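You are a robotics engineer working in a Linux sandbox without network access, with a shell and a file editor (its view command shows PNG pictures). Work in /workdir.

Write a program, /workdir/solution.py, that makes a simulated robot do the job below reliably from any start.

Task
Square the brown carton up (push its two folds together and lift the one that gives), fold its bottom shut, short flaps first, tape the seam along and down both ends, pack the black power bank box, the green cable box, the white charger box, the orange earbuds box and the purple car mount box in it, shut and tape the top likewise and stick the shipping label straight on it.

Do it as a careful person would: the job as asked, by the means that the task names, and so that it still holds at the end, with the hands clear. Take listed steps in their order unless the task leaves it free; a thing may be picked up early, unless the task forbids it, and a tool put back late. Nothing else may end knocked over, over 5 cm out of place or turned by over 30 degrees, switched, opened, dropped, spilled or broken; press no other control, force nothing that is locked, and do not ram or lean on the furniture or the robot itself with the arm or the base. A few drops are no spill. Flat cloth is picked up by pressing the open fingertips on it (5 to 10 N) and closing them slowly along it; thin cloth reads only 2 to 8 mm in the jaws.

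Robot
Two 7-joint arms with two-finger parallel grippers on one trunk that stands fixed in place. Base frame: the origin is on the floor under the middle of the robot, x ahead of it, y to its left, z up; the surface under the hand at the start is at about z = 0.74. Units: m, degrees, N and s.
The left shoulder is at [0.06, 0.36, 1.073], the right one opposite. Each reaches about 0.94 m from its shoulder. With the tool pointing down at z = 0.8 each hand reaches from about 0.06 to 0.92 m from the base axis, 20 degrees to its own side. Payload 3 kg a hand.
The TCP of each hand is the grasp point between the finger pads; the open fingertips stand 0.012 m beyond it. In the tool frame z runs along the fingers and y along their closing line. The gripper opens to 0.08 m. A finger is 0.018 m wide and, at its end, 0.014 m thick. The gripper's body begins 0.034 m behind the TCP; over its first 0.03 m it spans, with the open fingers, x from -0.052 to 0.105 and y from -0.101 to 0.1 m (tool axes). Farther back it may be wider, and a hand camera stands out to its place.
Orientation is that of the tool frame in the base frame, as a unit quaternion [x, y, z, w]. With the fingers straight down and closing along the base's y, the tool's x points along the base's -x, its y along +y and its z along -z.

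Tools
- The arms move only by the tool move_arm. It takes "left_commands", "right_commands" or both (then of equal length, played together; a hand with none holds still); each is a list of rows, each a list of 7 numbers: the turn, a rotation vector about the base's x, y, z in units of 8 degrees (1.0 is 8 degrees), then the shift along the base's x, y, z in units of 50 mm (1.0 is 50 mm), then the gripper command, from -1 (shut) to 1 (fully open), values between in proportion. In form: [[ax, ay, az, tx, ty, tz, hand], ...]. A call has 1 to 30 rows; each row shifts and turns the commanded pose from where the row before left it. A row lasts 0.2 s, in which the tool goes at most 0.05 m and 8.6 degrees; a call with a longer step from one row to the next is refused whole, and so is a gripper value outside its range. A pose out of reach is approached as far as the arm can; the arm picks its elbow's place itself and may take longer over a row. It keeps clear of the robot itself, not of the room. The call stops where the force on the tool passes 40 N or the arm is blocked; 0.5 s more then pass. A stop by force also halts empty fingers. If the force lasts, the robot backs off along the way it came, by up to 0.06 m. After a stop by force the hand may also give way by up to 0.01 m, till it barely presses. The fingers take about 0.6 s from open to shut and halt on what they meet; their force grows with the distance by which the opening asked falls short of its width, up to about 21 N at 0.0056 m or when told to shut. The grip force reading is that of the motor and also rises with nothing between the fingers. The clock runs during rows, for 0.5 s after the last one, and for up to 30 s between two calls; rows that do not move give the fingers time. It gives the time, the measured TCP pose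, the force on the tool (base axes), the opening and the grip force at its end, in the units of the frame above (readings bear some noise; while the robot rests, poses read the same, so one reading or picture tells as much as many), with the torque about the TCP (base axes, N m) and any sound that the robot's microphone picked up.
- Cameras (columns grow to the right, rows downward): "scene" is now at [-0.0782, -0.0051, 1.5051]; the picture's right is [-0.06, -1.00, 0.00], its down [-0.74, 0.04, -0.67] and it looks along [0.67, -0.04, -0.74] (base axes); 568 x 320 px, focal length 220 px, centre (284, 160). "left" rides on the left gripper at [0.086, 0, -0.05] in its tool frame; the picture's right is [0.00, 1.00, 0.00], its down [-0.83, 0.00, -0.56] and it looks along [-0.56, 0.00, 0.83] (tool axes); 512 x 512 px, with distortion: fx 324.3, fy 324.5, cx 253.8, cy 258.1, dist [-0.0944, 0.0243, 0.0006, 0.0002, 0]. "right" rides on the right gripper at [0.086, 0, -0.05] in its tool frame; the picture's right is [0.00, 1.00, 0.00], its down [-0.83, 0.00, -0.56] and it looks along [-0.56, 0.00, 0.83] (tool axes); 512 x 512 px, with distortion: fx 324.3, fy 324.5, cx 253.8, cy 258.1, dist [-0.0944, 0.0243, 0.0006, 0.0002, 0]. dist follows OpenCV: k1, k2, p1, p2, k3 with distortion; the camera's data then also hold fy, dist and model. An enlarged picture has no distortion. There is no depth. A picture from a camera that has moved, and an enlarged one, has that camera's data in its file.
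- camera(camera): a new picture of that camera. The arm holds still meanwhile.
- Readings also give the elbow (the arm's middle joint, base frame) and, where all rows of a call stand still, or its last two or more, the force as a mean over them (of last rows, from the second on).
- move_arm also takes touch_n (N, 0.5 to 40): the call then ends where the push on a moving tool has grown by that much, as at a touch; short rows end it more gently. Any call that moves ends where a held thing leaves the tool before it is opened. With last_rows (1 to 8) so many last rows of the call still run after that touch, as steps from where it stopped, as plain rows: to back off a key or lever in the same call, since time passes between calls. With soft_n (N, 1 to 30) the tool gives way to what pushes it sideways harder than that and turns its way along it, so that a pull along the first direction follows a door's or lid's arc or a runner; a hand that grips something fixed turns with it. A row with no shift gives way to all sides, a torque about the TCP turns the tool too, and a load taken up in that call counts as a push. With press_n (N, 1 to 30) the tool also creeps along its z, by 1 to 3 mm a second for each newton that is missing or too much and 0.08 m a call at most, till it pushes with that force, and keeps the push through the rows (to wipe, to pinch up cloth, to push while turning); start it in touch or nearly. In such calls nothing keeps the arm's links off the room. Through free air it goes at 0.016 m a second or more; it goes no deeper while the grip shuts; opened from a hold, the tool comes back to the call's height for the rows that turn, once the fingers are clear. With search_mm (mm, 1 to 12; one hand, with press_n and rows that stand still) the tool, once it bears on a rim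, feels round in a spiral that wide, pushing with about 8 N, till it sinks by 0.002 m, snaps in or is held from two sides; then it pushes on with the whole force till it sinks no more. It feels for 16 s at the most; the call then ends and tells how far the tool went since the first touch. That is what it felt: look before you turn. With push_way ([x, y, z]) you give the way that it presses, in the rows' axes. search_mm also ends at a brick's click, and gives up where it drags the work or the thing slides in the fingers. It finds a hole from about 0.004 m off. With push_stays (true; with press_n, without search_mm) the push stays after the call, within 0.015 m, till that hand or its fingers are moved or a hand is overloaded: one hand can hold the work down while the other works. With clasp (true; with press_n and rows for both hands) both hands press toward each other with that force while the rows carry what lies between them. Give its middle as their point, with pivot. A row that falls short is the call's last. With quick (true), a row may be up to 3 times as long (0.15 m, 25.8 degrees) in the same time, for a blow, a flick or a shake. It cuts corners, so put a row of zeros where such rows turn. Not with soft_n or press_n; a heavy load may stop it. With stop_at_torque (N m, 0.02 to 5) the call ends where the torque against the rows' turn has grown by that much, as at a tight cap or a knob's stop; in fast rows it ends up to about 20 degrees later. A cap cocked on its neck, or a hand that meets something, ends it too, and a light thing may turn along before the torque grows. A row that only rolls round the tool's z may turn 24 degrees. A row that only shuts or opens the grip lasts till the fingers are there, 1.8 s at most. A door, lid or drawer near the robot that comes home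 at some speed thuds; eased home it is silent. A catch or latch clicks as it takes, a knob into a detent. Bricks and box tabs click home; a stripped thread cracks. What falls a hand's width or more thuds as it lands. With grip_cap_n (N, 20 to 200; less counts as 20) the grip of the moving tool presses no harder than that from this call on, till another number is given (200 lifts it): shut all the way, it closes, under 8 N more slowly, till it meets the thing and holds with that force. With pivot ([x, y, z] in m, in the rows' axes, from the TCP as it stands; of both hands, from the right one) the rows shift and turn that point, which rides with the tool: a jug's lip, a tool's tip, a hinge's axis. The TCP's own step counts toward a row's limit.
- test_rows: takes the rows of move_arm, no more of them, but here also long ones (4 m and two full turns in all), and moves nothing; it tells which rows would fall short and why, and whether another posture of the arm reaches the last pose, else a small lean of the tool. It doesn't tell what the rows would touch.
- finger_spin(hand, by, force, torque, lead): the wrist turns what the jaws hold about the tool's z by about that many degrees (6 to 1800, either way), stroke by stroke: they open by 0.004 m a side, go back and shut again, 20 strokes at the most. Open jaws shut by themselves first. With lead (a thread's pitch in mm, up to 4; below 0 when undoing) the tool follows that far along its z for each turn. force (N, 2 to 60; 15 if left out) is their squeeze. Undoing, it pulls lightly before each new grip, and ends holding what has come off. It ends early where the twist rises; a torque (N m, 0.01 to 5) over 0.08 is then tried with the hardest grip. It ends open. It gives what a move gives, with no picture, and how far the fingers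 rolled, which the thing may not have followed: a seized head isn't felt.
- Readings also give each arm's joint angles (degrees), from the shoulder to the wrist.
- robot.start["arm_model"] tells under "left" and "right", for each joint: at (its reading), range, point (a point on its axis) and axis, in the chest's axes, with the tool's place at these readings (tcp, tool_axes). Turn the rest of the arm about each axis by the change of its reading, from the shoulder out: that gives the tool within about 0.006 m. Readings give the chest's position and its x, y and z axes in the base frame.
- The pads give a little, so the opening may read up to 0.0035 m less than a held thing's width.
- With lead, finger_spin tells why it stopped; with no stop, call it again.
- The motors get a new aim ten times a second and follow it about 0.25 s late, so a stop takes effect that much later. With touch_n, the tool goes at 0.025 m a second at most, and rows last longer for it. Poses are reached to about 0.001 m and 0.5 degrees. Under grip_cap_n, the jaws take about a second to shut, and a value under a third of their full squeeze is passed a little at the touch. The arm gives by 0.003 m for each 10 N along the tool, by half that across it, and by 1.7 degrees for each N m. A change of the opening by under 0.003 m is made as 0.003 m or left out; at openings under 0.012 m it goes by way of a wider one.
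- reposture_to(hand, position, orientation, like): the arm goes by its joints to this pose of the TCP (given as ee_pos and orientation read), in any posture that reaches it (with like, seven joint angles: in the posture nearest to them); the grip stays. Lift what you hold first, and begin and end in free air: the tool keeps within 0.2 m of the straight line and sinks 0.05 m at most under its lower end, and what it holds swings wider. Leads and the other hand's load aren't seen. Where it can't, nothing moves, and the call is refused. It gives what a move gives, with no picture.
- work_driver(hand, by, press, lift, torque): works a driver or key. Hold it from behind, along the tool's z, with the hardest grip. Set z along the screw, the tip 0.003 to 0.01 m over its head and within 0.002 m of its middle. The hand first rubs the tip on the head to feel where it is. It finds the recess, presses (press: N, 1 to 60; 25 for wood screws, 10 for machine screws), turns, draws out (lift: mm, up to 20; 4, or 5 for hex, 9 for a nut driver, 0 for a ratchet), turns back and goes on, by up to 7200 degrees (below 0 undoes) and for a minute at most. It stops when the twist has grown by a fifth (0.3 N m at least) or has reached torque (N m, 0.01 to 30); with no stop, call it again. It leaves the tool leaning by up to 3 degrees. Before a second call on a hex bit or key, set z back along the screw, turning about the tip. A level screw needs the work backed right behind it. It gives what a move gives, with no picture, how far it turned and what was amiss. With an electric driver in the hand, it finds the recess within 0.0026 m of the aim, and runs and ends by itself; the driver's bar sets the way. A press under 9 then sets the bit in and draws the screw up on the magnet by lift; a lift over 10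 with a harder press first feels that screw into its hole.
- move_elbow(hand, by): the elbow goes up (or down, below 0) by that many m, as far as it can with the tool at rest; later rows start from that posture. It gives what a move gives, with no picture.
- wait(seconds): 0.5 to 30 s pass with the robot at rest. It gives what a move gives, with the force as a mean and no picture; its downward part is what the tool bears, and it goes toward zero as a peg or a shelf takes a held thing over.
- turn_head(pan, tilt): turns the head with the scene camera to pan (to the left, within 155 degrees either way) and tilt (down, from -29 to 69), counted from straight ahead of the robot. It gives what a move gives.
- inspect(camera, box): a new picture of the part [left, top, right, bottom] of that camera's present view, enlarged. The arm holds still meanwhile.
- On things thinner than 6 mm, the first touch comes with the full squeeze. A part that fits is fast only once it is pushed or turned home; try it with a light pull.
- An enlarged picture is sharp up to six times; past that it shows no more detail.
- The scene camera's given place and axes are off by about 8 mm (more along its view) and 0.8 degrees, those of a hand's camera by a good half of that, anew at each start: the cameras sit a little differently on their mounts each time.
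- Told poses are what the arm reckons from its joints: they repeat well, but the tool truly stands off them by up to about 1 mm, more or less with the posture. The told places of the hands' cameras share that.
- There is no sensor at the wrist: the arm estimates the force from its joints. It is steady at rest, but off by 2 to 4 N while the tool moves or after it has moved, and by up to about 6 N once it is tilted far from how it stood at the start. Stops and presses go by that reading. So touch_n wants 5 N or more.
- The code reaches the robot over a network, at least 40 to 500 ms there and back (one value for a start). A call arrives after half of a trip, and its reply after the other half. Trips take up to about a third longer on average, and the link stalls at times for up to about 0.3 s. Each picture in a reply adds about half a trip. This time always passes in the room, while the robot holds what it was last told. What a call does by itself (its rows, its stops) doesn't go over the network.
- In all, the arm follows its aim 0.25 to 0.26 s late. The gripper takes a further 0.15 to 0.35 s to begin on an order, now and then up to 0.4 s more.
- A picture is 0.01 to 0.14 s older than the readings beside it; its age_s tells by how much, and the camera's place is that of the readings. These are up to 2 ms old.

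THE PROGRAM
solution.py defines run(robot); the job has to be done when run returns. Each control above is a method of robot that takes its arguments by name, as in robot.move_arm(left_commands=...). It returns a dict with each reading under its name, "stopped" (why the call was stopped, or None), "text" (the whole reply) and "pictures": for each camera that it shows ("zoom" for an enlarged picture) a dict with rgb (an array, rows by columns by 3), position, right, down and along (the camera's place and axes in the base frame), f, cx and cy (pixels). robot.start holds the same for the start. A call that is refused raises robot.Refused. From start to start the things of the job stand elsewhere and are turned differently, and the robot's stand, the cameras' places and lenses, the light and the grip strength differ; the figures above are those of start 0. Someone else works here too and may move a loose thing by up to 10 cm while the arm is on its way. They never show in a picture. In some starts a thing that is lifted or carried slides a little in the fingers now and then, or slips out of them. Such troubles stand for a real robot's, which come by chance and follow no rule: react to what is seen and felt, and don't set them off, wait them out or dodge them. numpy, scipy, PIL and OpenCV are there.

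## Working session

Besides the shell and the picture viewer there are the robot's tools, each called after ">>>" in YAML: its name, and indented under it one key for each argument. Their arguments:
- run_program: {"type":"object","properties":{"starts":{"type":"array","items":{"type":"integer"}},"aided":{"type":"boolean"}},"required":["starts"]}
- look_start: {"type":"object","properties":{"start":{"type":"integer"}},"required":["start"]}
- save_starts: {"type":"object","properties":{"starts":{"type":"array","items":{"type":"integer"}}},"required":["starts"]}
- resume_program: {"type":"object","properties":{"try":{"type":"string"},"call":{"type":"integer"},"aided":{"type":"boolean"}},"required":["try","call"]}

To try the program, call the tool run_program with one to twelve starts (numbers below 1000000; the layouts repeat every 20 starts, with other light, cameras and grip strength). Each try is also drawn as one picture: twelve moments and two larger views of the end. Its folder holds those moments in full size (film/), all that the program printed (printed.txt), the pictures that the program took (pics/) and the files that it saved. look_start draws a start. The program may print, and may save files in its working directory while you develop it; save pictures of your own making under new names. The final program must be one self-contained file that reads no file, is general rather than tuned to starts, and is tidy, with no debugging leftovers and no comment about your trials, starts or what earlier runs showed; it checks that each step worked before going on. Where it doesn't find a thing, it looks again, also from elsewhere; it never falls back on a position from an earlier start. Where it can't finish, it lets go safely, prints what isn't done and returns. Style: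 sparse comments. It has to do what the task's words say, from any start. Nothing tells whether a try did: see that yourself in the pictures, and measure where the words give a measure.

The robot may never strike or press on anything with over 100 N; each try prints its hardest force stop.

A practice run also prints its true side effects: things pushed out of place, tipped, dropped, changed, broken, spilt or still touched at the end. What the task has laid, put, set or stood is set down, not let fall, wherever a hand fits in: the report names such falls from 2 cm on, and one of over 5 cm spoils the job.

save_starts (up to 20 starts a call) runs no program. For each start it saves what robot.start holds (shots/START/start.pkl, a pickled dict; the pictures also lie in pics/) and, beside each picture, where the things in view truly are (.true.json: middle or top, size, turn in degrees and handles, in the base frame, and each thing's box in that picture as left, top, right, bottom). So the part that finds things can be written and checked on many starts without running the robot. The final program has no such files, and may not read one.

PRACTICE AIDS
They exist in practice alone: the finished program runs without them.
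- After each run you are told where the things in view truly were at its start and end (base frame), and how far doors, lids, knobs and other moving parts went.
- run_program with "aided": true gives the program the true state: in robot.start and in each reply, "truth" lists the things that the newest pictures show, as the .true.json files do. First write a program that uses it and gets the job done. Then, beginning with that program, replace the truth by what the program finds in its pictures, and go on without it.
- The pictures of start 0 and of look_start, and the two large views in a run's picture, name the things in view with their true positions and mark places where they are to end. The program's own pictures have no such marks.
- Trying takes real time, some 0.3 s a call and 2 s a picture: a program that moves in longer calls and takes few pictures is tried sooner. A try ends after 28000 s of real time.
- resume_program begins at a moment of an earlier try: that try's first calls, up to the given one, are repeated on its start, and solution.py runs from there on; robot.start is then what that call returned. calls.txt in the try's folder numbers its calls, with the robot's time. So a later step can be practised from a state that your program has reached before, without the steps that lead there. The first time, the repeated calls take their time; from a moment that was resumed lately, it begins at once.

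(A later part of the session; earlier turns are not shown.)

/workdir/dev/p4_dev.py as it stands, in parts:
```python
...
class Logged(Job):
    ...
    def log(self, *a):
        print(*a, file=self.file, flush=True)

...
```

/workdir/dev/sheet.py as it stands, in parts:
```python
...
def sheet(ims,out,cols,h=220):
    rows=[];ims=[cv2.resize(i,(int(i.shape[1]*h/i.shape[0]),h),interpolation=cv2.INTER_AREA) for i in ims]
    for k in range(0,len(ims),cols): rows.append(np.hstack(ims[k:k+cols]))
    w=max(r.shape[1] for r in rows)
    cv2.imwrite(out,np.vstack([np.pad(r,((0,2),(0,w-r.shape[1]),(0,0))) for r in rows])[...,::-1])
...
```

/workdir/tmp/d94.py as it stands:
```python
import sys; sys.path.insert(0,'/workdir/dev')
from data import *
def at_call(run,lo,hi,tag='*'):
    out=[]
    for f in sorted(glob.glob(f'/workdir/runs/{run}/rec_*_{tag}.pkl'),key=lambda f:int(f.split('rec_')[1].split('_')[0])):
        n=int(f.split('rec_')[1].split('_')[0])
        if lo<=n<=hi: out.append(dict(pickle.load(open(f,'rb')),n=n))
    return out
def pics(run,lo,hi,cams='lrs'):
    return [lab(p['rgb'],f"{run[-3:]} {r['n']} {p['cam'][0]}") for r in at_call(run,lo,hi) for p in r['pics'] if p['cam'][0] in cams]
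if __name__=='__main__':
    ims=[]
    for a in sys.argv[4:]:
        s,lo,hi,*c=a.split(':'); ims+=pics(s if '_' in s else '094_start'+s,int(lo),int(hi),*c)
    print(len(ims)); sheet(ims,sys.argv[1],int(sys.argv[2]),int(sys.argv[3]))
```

```bash
cd /workdir; for s in 170 171 172 173 174 175; do echo "=== $s"; grep -E "DRILL slip right|   gun |drill end|!! (take_gun|right_gun|stow_gun|start_over)|===== right_gun" runs/096_start$s/log.txt | cut -c1-150 | awk '{k=substr($0,1,26); if(k!=p) print; p=k}' | head -16; done
```

```text
=== 170
   gun [0.532, -0.336, 0.769] 7 roll 0 0.71 ([0.531, -0.335, 0.769], [[0.44, -0.363, 0.769]], 0)
   gun [0.54, -0.34, 0.769] 12 roll 0 0.75 ([0.54, -0.34, 0.769], [[0.452, -0.376, 0.769]], 0)
   !! DRILL slip right [ 0.539 -0.343  0.898] 0.0
   !! take_gun Stuck('drill') 
   gun [0.554, -0.346, 0.769] -29 roll 0 0.78 ([0.555, -0.345, 0.769], [[0.464, -0.315, 0.769]], 0)
   gun [0.533, -0.347, 0.769] 4 roll 0 0.76 ([0.533, -0.346, 0.769], [[0.441, -0.368, 0.769]], 0)
   !! drill end take tape [0.533,-0.347] 4 s0.76 err [0,-1] 0.7 t0 [0.01  3.453]
   gun [0.534, -0.347, 0.769] 3 roll 0 0.72 ([0.533, -0.346, 0.769], [[0.441, -0.368, 0.769]], 0)
=== 171
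   gun [0.629, -0.285, 0.769] 10 roll 0 0.74 ([0.63, -0.285, 0.769], [[0.541, -0.318, 0.769]], 0)
   gun [0.636, -0.292, 0.769] 14 roll 0 0.76 ([0.637, -0.292, 0.769], [[0.55, -0.331, 0.769]], 0)
   !! DRILL slip right [ 0.648 -0.265  0.963] 0.0318
   !! take_gun Stuck('drill') 
   gun [0.491, -0.309, 0.783] 1 roll -90 0.67 ([0.489, -0.308, 0.781], [[0.402, -0.309, 0.743]], 90)
   gun [0.493, -0.309, 0.781] 0 roll -90 0.64 ([0.489, -0.308, 0.781], [[0.402, -0.309, 0.743]], 90)
   !! take_gun Stuck('row 22 (row 22: joint 6, 7 at its end (1 is at the shoulder); short by 0.001 m and 6.0 degrees)') 
   gun [0.488, -0.307, 0.783] 2 roll -90 0.67 ([0.489, -0.308, 0.781], [[0.402, -0.309, 0.743]], 90)
   !! take_gun Stuck('the hand does not get round the tape gun') 
   gun [0.489, -0.308, 0.781] 2 roll -90 0.73 ([0.489, -0.308, 0.781], [[0.402, -0.31, 0.743]], 90)
   gun [0.489, -0.309, 0.781] 2 roll -90 0.72 ([0.489, -0.308, 0.781], [[0.402, -0.312, 0.743]], 90)
   gun [0.489, -0.308, 0.783] 3 roll -90 0.66 ([0.489, -0.308, 0.781], [[0.402, -0.312, 0.743]], 90)
   gun [0.49, -0.309, 0.781] 3 roll -90 0.74 ([0.49, -0.309, 0.781], [[0.403, -0.313, 0.743]], 90)
   gun [0.489, -0.309, 0.783] 3 roll -90 0.66 ([0.49, -0.309, 0.781], [[0.403, -0.313, 0.743]], 90)
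   gun [0.49, -0.31, 0.781] 3 roll -90 0.73 ([0.49, -0.309, 0.781], [[0.403, -0.314, 0.743]], 90)
   gun [0.489, -0.309, 0.782] 4 roll -90 0.65 ([0.49, -0.309, 0.781], [[0.403, -0.314, 0.743]], 90)
=== 172
   gun [0.522, -0.262, 0.769] 8 roll 0 0.72 ([0.523, -0.262, 0.769], [[0.433, -0.291, 0.769]], 0)
   gun [0.528, -0.271, 0.769] 13 roll 0 0.77 ([0.529, -0.271, 0.769], [[0.442, -0.308, 0.769]], 0)
   gun [0.528, -0.272, 0.769] 13 roll 0 0.71 ([0.529, -0.271, 0.769], [[0.442, -0.308, 0.769]], 0)
   !! DRILL slip right [ 0.687 -0.194  0.976] 0.0
   !! take_gun Stuck('drill') 
   gun [0.578, -0.16, 0.803] 163 roll -90 0.69 ([0.56, -0.156, 0.827], [[0.607, -0.171, 0.908]], 90)
   gun [0.632, -0.121, 0.804] -159 roll -90 0.67 ([0.633, -0.12, 0.802], [[0.721, -0.087, 0.819]], 90)
   gun [0.633, -0.121, 0.802] -159 roll -90 0.64 ([0.633, -0.12, 0.802], [[0.721, -0.087, 0.819]], 90)
   !! take_gun Stuck('the hand does not get round the tape gun') 
   gun [0.636, -0.12, 0.802] -159 roll -90 0.64 ([0.634, -0.12, 0.802], [[0.721, -0.087, 0.819]], 90)
   !! take_gun Stuck('the hand does not get round the tape gun') 
   gun [0.633, -0.121, 0.803] -159 roll -90 0.65 ([0.634, -0.12, 0.802], [[0.721, -0.087, 0.819]], 90)
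   gun [0.636, -0.12, 0.802] -158 roll -90 0.64 ([0.634, -0.12, 0.802], [[0.721, -0.087, 0.819]], 90)
   gun [0.633, -0.121, 0.803] -159 roll -90 0.65 ([0.634, -0.12, 0.802], [[0.721, -0.086, 0.819]], 90)
   gun [0.636, -0.12, 0.802] -158 roll -90 0.64 ([0.634, -0.12, 0.802], [[0.721, -0.086, 0.819]], 90)
   gun [0.634, -0.121, 0.802] -159 roll -90 0.65 ([0.634, -0.12, 0.802], [[0.721, -0.086, 0.818]], 90)
=== 173
   gun [0.484, -0.321, 0.769] 8 roll 0 0.73 ([0.485, -0.319, 0.769], [[0.395, -0.35, 0.769]], 0)
   gun [0.485, -0.325, 0.769] 9 roll 0 0.77 ([0.487, -0.324, 0.769], [[0.397, -0.355, 0.769]], 0)
   gun [0.486, -0.326, 0.769] 9 roll 0 0.73 ([0.487, -0.324, 0.769], [[0.397, -0.355, 0.769]], 0)
   !! DRILL slip right [ 0.556 -0.303  0.95 ] 0.0329
   !! take_gun Stuck('drill') 
   gun [0.653, -0.405, 0.79] 152 roll -90 0.67 None
   !! take_gun Stuck('the hand does not get round the tape gun') 
   gun [0.65, -0.404, 0.793] 151 roll -90 0.67 ([0.653, -0.405, 0.789], [[0.735, -0.449, 0.772]], 90)
   gun [0.654, -0.406, 0.791] 151 roll -90 0.69 ([0.653, -0.405, 0.789], [[0.735, -0.449, 0.772]], 90)
   gun [0.65, -0.404, 0.79] 151 roll -90 0.68 ([0.653, -0.405, 0.789], [[0.735, -0.449, 0.772]], 90)
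   gun [0.648, -0.403, 0.792] 151 roll -90 0.69 ([0.653, -0.405, 0.789], [[0.735, -0.449, 0.772]], 90)
   gun [0.652, -0.404, 0.792] 152 roll -90 0.68 ([0.653, -0.405, 0.789], [[0.735, -0.449, 0.772]], 90)
   gun [0.653, -0.406, 0.792] 151 roll -90 0.68 ([0.653, -0.405, 0.789], [[0.735, -0.449, 0.772]], 90)
   !! take_gun Stuck('the hand does not get round the tape gun') 
   gun [0.654, -0.405, 0.789] 152 roll -90 0.67 ([0.654, -0.404, 0.789], [[0.736, -0.448, 0.772]], 90)
   gun [0.653, -0.405, 0.791] 152 roll -90 0.66 ([0.654, -0.404, 0.789], [[0.736, -0.448, 0.772]], 90)
=== 174
   gun [0.57, -0.192, 0.769] 6 roll 0 0.79 ([0.57, -0.191, 0.769], [[0.479, -0.219, 0.769]], 0)
   gun [0.576, -0.196, 0.769] 11 roll 0 0.75 ([0.577, -0.196, 0.769], [[0.489, -0.231, 0.769]], 0)
   gun [0.576, -0.197, 0.769] 11 roll 0 0.74 ([0.577, -0.196, 0.769], [[0.489, -0.231, 0.769]], 0)
   !! DRILL slip right [ 0.61  -0.176  0.951] 0.0
   !! take_gun Stuck('drill') 
   gun [0.582, -0.156, 0.769] -36 roll 0 0.77 ([0.583, -0.155, 0.769], [[0.497, -0.114, 0.769]], 0)
   gun [0.581, -0.156, 0.769] -36 roll 0 0.79 ([0.583, -0.155, 0.769], [[0.497, -0.114, 0.769]], 0)
   gun [0.569, -0.198, 0.769] 3 roll 0 0.8 ([0.57, -0.197, 0.769], [[0.478, -0.22, 0.769]], 0)
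   !! drill end take tape [0.569,-0.198] 3 s0.80 err [-1,-1] 0.3 t0 [0.006 3.048]
   gun [0.569, -0.198, 0.769] 3 roll 0 0.79 ([0.57, -0.197, 0.769], [[0.478, -0.22, 0.769]], 0)
   !! DRILL slip right [ 0.582 -0.19   0.92 ] 0.0
   !! take_gun Stuck('drill') 
   gun [0.562, -0.185, 0.769] -29 roll 0 0.79 ([0.563, -0.184, 0.769], [[0.473, -0.153, 0.769]], 0)
   gun [0.561, -0.184, 0.769] -29 roll 0 0.78 ([0.563, -0.184, 0.769], [[0.473, -0.153, 0.769]], 0)
   gun [0.57, -0.197, 0.769] 9 roll 0 0.78 ([0.572, -0.197, 0.769], [[0.482, -0.228, 0.769]], 0)
   !! drill end take tape [0.57,-0.197] 9 s0.78 err [-2,0] -0.1 t0 [0.005 2.556]
=== 175
   gun [0.633, -0.175, 0.769] 7 roll 0 0.79 ([0.633, -0.176, 0.769], [[0.543, -0.206, 0.769]], 0)
   gun [0.639, -0.178, 0.769] 8 roll 0 0.81 ([0.639, -0.179, 0.769], [[0.549, -0.21, 0.769]], 0)
   gun [0.639, -0.179, 0.769] 8 roll 0 0.78 ([0.639, -0.179, 0.769], [[0.549, -0.21, 0.769]], 0)
   !! DRILL slip right [ 0.642 -0.16   0.944] 0.0
   !! take_gun Stuck('drill') 
   gun [0.593, -0.148, 0.769] -14 roll 0 0.79 ([0.593, -0.149, 0.769], [[0.499, -0.142, 0.769]], 0)
   gun [0.592, -0.148, 0.769] -14 roll 0 0.81 ([0.593, -0.149, 0.769], [[0.499, -0.142, 0.769]], 0)
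   gun [0.631, -0.179, 0.769] 6 roll 0 0.8 ([0.632, -0.179, 0.769], [[0.541, -0.206, 0.769]], 0)
   !! drill end take tape [0.631,-0.179] 6 s0.80 err [-1,0] -0.3 t0 [0.004 2.054]
   gun [0.632, -0.179, 0.769] 5 roll 0 0.79 ([0.632, -0.179, 0.769], [[0.541, -0.206, 0.769]], 0)
   !! DRILL slip right [ 0.554 -0.162  0.924] 0.0
   gun [0.526, -0.169, 0.769] -4 roll 0 0.81 ([0.526, -0.169, 0.769], [[0.431, -0.18, 0.769]], 0)
   gun [0.525, -0.169, 0.769] -4 roll 0 0.81 ([0.526, -0.169, 0.769], [[0.431, -0.18, 0.769]], 0)
   gun [0.638, -0.187, 0.769] 4 roll 0 0.83 ([0.638, -0.187, 0.769], [[0.546, -0.211, 0.769]], 0)
   !! drill end back tape [0.638,-0.187] 4 s0.83 err [0,0] -0.3 t0 [0.012 4.064]
   gun [0.637, -0.187, 0.769] 4 roll 0 0.8 ([0.638, -0.187, 0.769], [[0.546, -0.211, 0.769]], 0)
```

```bash
cd /workdir; show(){ awk -v n=$2 '/DRILL slip right/{c++} c>=n' runs/096_start$1/log.txt | grep -v "^   gun \|carton \[" | sed -n "$3p" | cut -c1-175; }; echo 166; show 166 1 8,34; echo 168; show 168 1 8,36
```

```text
166
#245 t517 park:261 | r [0.42,-0.38,1.13] e[0,0,0] 0d F[0.0,-0.1,0.1] g0.0 q[-12,-36,8,144,5,72,-8] 
===== take_gun  #248 03:35:51
#249 t520 park:261 | r [0.421,-0.38,1.13] e[1,0,0] 0d F[0.4,-0.1,-0.4] g0.0 q[-12,-36,8,144,4,72,-7] 
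#250 t524 seize:991 | r [0.669,-0.236,0.866] e[5,4,18] 2d F[3.5,2.5,32.6] g54.1 q[-2,34,18,102,-20,57,21] 
   saw tape [0.621,-0.212] -44 s0.70 err [0,0] -0.1 t86 !! moved 0.077 94
#254 t533 seize:991 | r [0.545,-0.147,0.829] e[-5,-3,-17] 2d F[-3.9,-3.2,-35.4] g54.7 q[-6,25,25,128,16,34,46] 
   saw tape [0.621,-0.212] -44 s0.54 err [3,3] 0.9 t90 
#258 t540 scan:843 | r [0.545,-0.147,1.0] e[0,-1,0] 0d F[0.7,-0.7,0.8] g54.7 
#259 t544 tour:799 | r [0.381,-0.451,1.15] e[1,-1,0] 0d F[0.7,1.1,0.9] g54.7 q[-16,-42,1,145,0,77,-16] 
#262 t550 tour:799 | r [0.55,-0.299,1.08] e[0,1,-1] 0d F[-0.2,-0.8,3.1] g54.7 q[1,-6,14,125,-24,70,-65] 
#264 t554 tour:799 | r [0.5,-0.301,1.08] e[0,-1,0] 0d F[-0.3,0.2,-4.2] g54.7 q[0,-24,4,146,15,48,-50] 
#266 t558 tour:799 | r [0.521,-0.299,1.08] e[1,1,0] 0d F[0.2,-0.4,1.5] g54.7 q[-4,1,11,114,2,90,6] 
#268 t570 seize:991 | r [0.57,-0.166,0.848] e[0,0,0] 0d F[0.3,0.8,0.1] g54.7 q[6,21,15,129,-24,31,86] 
   saw tape [0.619,-0.215] -45 s0.65 err [1,0] -0.1 t90 
#272 t577 seize:994 | r [0.572,-0.168,0.822] e[0,0,0] 0d F[-0.3,-0.3,1.7] g54.7 
#273 t580 feel:278 | r [0.572,-0.168,0.772] e[0,0,0] 0d F[-1.0,-1.3,1.4] g54.7 
   still tape [0.619,-0.215] -45 s0.65 err [1,0] -0.1 t90 
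#276 t583 seize:998 | r [0.571,-0.168,0.772] e[0,0,0] 0d F[-1.4,-1.4,2.0] g33.9 N22.3 
#277 t585 seize:1002 | r [0.571,-0.168,0.772] e[0,0,0] 0d F[-0.7,-1.3,1.1] g54.9 
#278 t586 seize:1003 | r [0.571,-0.167,0.85] e[0,0,0] 0d F[-0.2,1.1,1.6] g54.9 
   !! take_gun Stuck('the hand does not get round the tape gun') 
===== stow_gun  #278 03:38:17
#279 t588 feel:278 | r [0.569,-0.166,0.88] e[0,-1,0] 0d F[-1.6,0.3,0.3] g54.9 
#280 t592 park:261 | r [0.42,-0.38,1.13] e[0,0,0] 0d F[0.3,0.0,-0.1] g54.9 q[1,-36,-4,144,-2,72,-1] 
   saw tape [0.619,-0.215] -45 s0.73 err [1,0] -0.1 t90 
#283 t598 seize:991 | r [0.572,-0.168,0.849] e[0,0,1] 0d F[-0.8,0.7,0.8] g54.9 q[4,21,17,128,-24,32,85] 
   saw tape [0.619,-0.215] -45 s0.66 err [1,0] -0.0 t90 
168
#201 t387 park:261 | r [0.42,-0.38,1.13] e[0,0,0] 0d F[0.8,-0.5,-1.0] g0.0 q[-12,-36,8,144,5,72,-8] 
===== take_gun  #204 03:32:20
#205 t389 park:261 | r [0.42,-0.38,1.13] e[0,0,0] 0d F[-0.4,0.3,0.0] g0.0 q[-12,-36,8,144,5,72,-8] 
#206 t392 seize:991 | r [0.562,-0.359,0.848] e[0,0,0] 0d F[-0.8,0.3,-1.6] g54.5 q[-11,18,13,131,-23,42,12] 
   saw tape [0.672,-0.187] 156 s0.64 !! moved 0.174 158
#210 t400 seize:991 | r [0.733,-0.215,0.898] e[-1,-1,0] 0d F[-0.5,0.7,1.9] g54.5 q[-2,36,16,95,-12,49,44] 
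   saw tape [0.662,-0.183] 158 s0.65 err [-10,3] 0.5 t90 !! moved 0.011 10
#214 t407 seize:994 | r [0.726,-0.21,0.862] e[0,0,0] 0d F[1.4,-1.8,0.0] g54.5 
#215 t409 feel:278 | r [0.727,-0.21,0.812] e[1,0,1] 0d F[0.9,1.6,-2.2] g54.5 
   still tape [0.662,-0.183] 158 s0.65 err [-10,3] 0.5 t90 
#218 t412 seize:998 | r [0.727,-0.21,0.812] e[0,0,1] 0d F[1.3,1.5,-2.1] g33.8 N42.4 
#219 t413 seize:1002 | r [0.727,-0.21,0.812] e[0,0,1] 0d F[1.0,1.6,-2.1] g55.0 
#220 t415 seize:1003 | r [0.726,-0.21,0.89] e[0,0,0] 0d F[0.7,-0.6,-1.1] g55.0 
   !! take_gun Stuck('the hand does not get round the tape gun') 
===== start_over  #220 03:33:25
#221 t416 feel:278 | r [0.73,-0.212,0.92] e[0,0,0] 0d F[-0.3,0.3,-1.6] g55.0 
#222 t420 park:261 | r [0.42,-0.38,1.129] e[0,0,-1] 0d F[2.3,-0.6,-1.3] g55.0 q[-14,-36,9,144,6,72,-8] 
#223 t421 park:261 | r [0.42,-0.38,1.13] e[0,0,0] 0d F[-0.4,0.1,-1.0] g55.0 q[-14,-36,9,144,6,72,-9] 
===== take_gun  #226 03:33:40
#227 t424 park:261 | r [0.42,-0.38,1.13] e[0,0,0] 0d F[0.1,0.1,0.3] g55.0 q[-14,-36,9,144,6,72,-8] 
#228 t428 seize:991 | r [0.726,-0.21,0.89] e[-1,0,0] 0d F[-2.0,-0.1,-0.8] g55.0 q[-2,40,17,88,-7,60,38] 
   saw tape [0.662,-0.183] 157 s0.63 err [-10,4] 0.3 t90 
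#232 t434 seize:994 | r [0.727,-0.21,0.862] e[0,0,0] 0d F[-0.6,-0.6,1.7] g55.0 
#233 t436 feel:278 | r [0.726,-0.21,0.812] e[0,0,1] 0d F[1.0,0.9,3.8] g55.0 
   still tape [0.662,-0.183] 157 s0.63 err [-10,4] 0.3 t90 
#236 t438 seize:998 | r [0.727,-0.21,0.811] e[0,0,0] 0d F[-0.9,1.4,3.9] g33.8 N41.7 
#237 t440 seize:1002 | r [0.726,-0.21,0.811] e[0,0,0] 0d F[0.4,1.2,3.8] g55.0 
#238 t442 seize:1003 | r [0.726,-0.21,0.889] e[0,0,0] 0d F[1.8,-0.2,1.1] g55.0 
   !! take_gun Stuck('the hand does not get round the tape gun') 
```

```bash
cd /workdir/tmp; cat > gd.py <<'E'
from d94 import *
import re
ims=[]
for s in sys.argv[1:]:
    run='096_start'+s; L=open(f'/workdir/runs/{run}/log.txt').read().split('\n')
    k=[i for i,l in enumerate(L) if 'roll -90' in l or 'roll 90' in l][0]
    n=int([re.match(r'#(\d+)',l).group(1) for l in L[:k] if l.startswith('#')][-1])
    R=at_call(run,n-8,n+30)
    z=[p for r in R for p in r['pics'] if p['cam']=='scene']; h=[p for r in R if r['tcp']['right'][2,3]<.95 for p in r['pics'] if p['cam']=='right']
    ims+=[lab(p['rgb'],s) for p in (z[1],z[-1])]+[lab(h[0]['rgb'] if h else np.zeros((512,512,3),np.uint8),s)]
sheet(ims,'a.png',6,230)
E
python3 gd.py 166 167 168 169 171 172 173
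```

```text
(no output)
```

View /workdir/tmp/a.png

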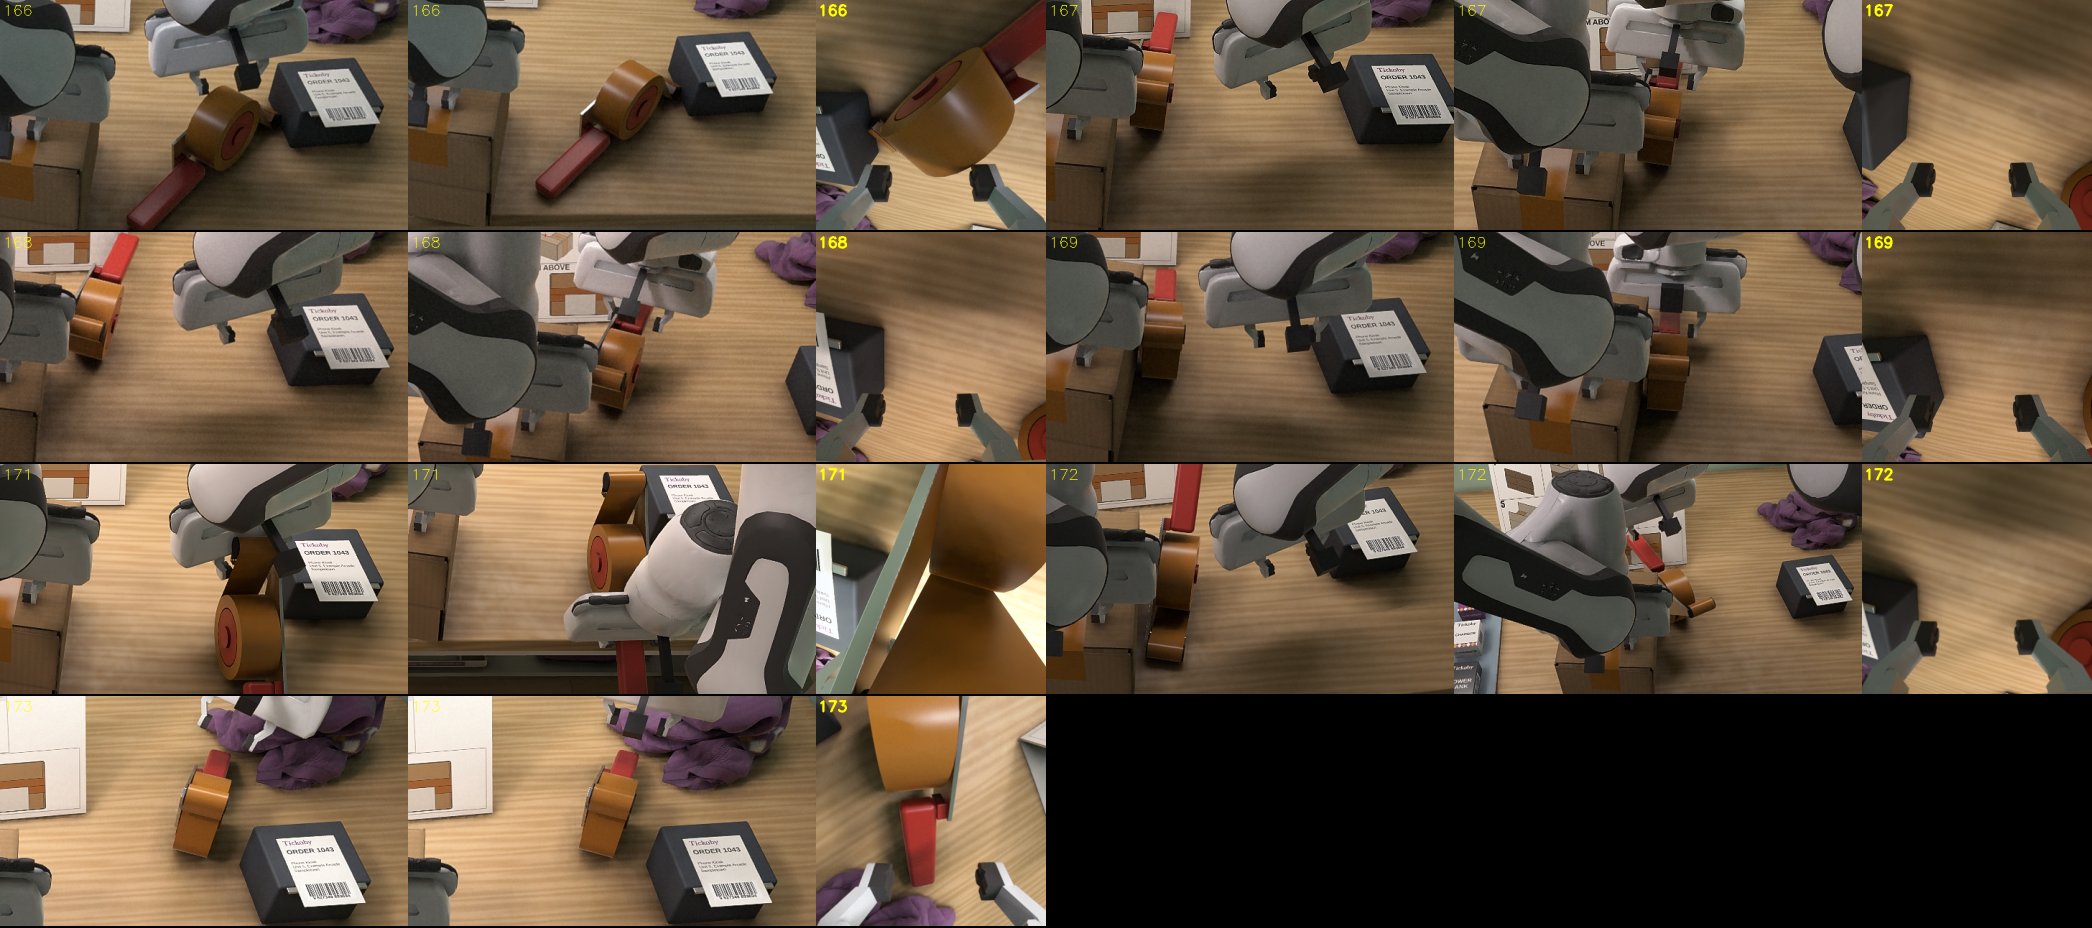

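```bash
cd /workdir; for s in 164 165 166 174 175; do echo "=== $s"; sed -n '/===== pack/,/===== shut_top/p' runs/096_start$s/log.txt | grep -E "DRILL slip|inside|===== (regrip|sort_out|pack)|!! (pack|sort|regrip)|regrip:|left the tool" | grep -v extra | cut -c1-135 | awk '{k=substr($0,1,40); if(k!=p) print; p=k}' | sed 's/===== //; s/ box #/ #/'; done | head -150
```

```text
=== 164
pack black power bank #353 03:39:14
   inside black  ([0.069, 0.019, 0.013], 181, 0)
pack green cable #380 03:40:27
   !! DRILL slip left [0.653 0.386 0.989] 0.0
   inside green !! no ([0.005, 0.406, 0.012], -70, 0)
   inside green  ([-0.066, 0.02, 0.011], -6, 0)
pack white charger #450 03:43:09
   inside white  ([-0.001, 0.017, 0.013], 0, 0)
pack orange earbuds #471 03:44:05
   !! DRILL slip left [0.737 0.407 0.988] 0.0
   inside orange !! no ([0.152, 0.437, 0.015], -79, 0)
   inside orange  ([0.072, 0.016, 0.042], 0, 0)
pack purple car mount #516 03:45:45
   !! DRILL slip left [0.57  0.042 0.978] 0.0
   inside purple  ([0.0, -0.003, 0.047], -1, 0)
regrip purple car mount #534 03:46:16
#535 t909 regrip:1572 | l [0.569,0.043,0.853] e[0,1,0] 0d F[1.2,0.3,-0.2] g66.3 q[18,36,22,102,-39,66,-34] 
#537 t913 regrip:1574 | l [0.57,0.042,0.813] e[0,0,0] 0d F[-0.7,-0.1,1.6] g48.6 
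#538 t914 regrip:1577 | l [0.569,0.042,0.853] e[-1,0,0] 0d F[0.0,-0.6,-0.1] g48.6 
   inside purple  ([-0.001, -0.005, 0.047], -1, 0)
=== 165
pack black power bank #330 03:39:02
   !! DRILL slip left [0.475 0.199 0.998] 0.0
   inside black !! no ([0.0, 0.219, 0.014], 180, 0)
sort_out black power bank #432 03:43:41
   inside black  ([0.07, 0.019, 0.014], 181, 1)
pack green cable #476 03:45:43
   inside green  ([-0.069, 0.018, 0.012], 180, 1)
pack white charger #503 03:46:29
   inside white  ([0.0, 0.017, 0.013], 180, 0)
pack orange earbuds #524 03:47:13
   !! DRILL slip left [0.479 0.198 0.998] 0.0
   inside orange !! no ([-0.002, 0.219, 0.015], 1, 0)
sort_out orange earbuds #587 03:49:18
   inside orange  ([0.074, 0.018, 0.043], 180, 1)
pack purple car mount #631 03:51:12
   !! DRILL slip left [0.479 0.197 0.998] 0.0
   inside purple !! no ([-0.006, 0.219, 0.017], 0, 0)
sort_out purple car mount #716 03:54:14
   inside purple  ([0.001, 0.022, 0.047], 179, 0)
=== 166
pack black power bank #480 03:50:00
   !! DRILL slip left [0.603 0.254 0.996] 0.0
   inside black !! no ([-0.005, 0.234, 0.011], -161, 5)
   inside black  ([0.069, 0.023, 0.013], 181, 0)
pack green cable #528 03:51:44
   !! DRILL slip left [0.573 0.039 0.914] 0.0
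   inside green  ([-0.001, 0.018, 0.008], 1, 0)
regrip green cable #549 03:52:27
#550 t1104 regrip:1572 | l [0.572,0.038,0.808] e[0,-1,-1] 0d F[-0.2,-0.5,-0.2] g79.6 q[14,42,28,102,-49,64,-34] 
#552 t1107 regrip:1577 | l [0.573,0.04,0.809] e[0,0,0] 0d F[-0.4,1.1,-1.6] g79.6 
pack white charger #559 03:52:45
   !! DRILL slip left [0.704 0.349 0.985] 0.0
   inside white !! no ([0.063, 0.353, 0.017], -79, 0)
   !! pack Stuck('the white charger box is not in the carton') 
pack orange earbuds #653 03:56:47
   inside orange  ([0.068, 0.019, 0.042], 0, 0)
pack purple car mount #681 03:57:48
   inside purple  ([0.0, 0.021, 0.037], 0, 0)
=== 174
pack black power bank #336 03:40:42
   !! DRILL slip left [0.509 0.321 0.994] 0.0
   inside black !! no ([-0.018, 0.249, 0.012], -120, 6)
   inside black  ([0.07, 0.022, 0.013], 180, 0)
pack green cable #385 03:42:40
   !! DRILL slip left [0.492 0.085 0.937] 0.0
   inside green  ([0.005, 0.019, 0.008], 180, 0)
regrip green cable #406 03:43:39
#407 t766 regrip:1572 | l [0.491,0.084,0.809] e[0,0,0] 0d F[0.5,0.1,0.0] g80.1 q[10,31,29,122,-48,56,-27] 
#409 t769 regrip:1577 | l [0.49,0.084,0.809] e[-1,0,0] 1d F[-0.2,-0.1,-0.4] g80.1 
pack white charger #416 03:44:03
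   !! pack Stuck('the white charger box is not in the carton') 
pack orange earbuds #502 03:48:15
   inside orange  ([0.075, 0.021, 0.042], 0, 0)
pack purple car mount #530 03:49:18
   !! DRILL slip left [0.536 0.288 0.997] 0.0
   inside purple !! no ([0.003, 0.237, 0.009], -16, 0)
   inside purple  ([0.001, 0.019, 0.037], 0, 0)
=== 175
pack black power bank #333 03:41:51
   !! DRILL slip left [0.548 0.364 0.99 ] 0.0
   inside black !! no ([-0.043, 0.294, 0.014], -105, 0)
   inside black  ([0.073, 0.02, 0.013], 181, 0)
pack green cable #381 03:44:11
   inside green  ([-0.07, 0.017, 0.011], 0, 0)
pack white charger #411 03:45:46
   !! DRILL slip left [0.54  0.09  0.978] 0.0
   inside white  ([-0.002, -0.037, 0.013], 0, 180)
regrip white charger #429 03:46:22
#430 t965 regrip:1572 | l [0.539,0.09,0.818] e[0,1,0] 0d F[-0.3,0.6,-0.9] g68.3 q[12,32,24,115,-46,58,-33] 
#432 t969 regrip:1577 | l [0.539,0.09,0.819] e[0,1,0] 0d F[0.1,-1.0,0.1] g68.3 
pack orange earbuds #433 03:46:30
   inside orange !! no ([0.115, 0.466, 0.015], -79, 0)
   !! DRILL slip left [0.54  0.09  0.978] 0.0
   inside orange  ([0.002, 0.037, 0.01], 0, 0)
regrip orange earbuds #465 03:47:50
#466 t1045 regrip:1572 | l [0.54,0.089,0.849] e[0,0,0] 0d F[0.2,-0.2,-0.7] g79.6 q[11,29,26,116,-44,60,-35] 
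#468 t1050 regrip:1574 | l [0.54,0.09,0.809] e[0,1,0] 0d F[0.5,0.6,-0.6] g0.0 
#469 t1052 regrip:1576 | l [0.54,0.09,0.809] e[0,1,0] 0d F[0.4,0.6,-0.6] g7.9 
#470 t1054 regrip:1577 | l [0.539,0.09,0.849] e[0,0,0] 0d F[-0.4,-0.1,-2.4] g7.9 
pack purple car mount #477 03:48:12
   inside purple  ([-0.0, 0.018, 0.045], 1, 5)
```

```bash
cd /workdir; wc -l dev/p*.py
```

```text
  272 dev/p1_core.py
  677 dev/p2_vision.py
  753 dev/p3_job.py
  210 dev/p4_dev.py
   75 dev/p5_drill.py
 1987 total
```

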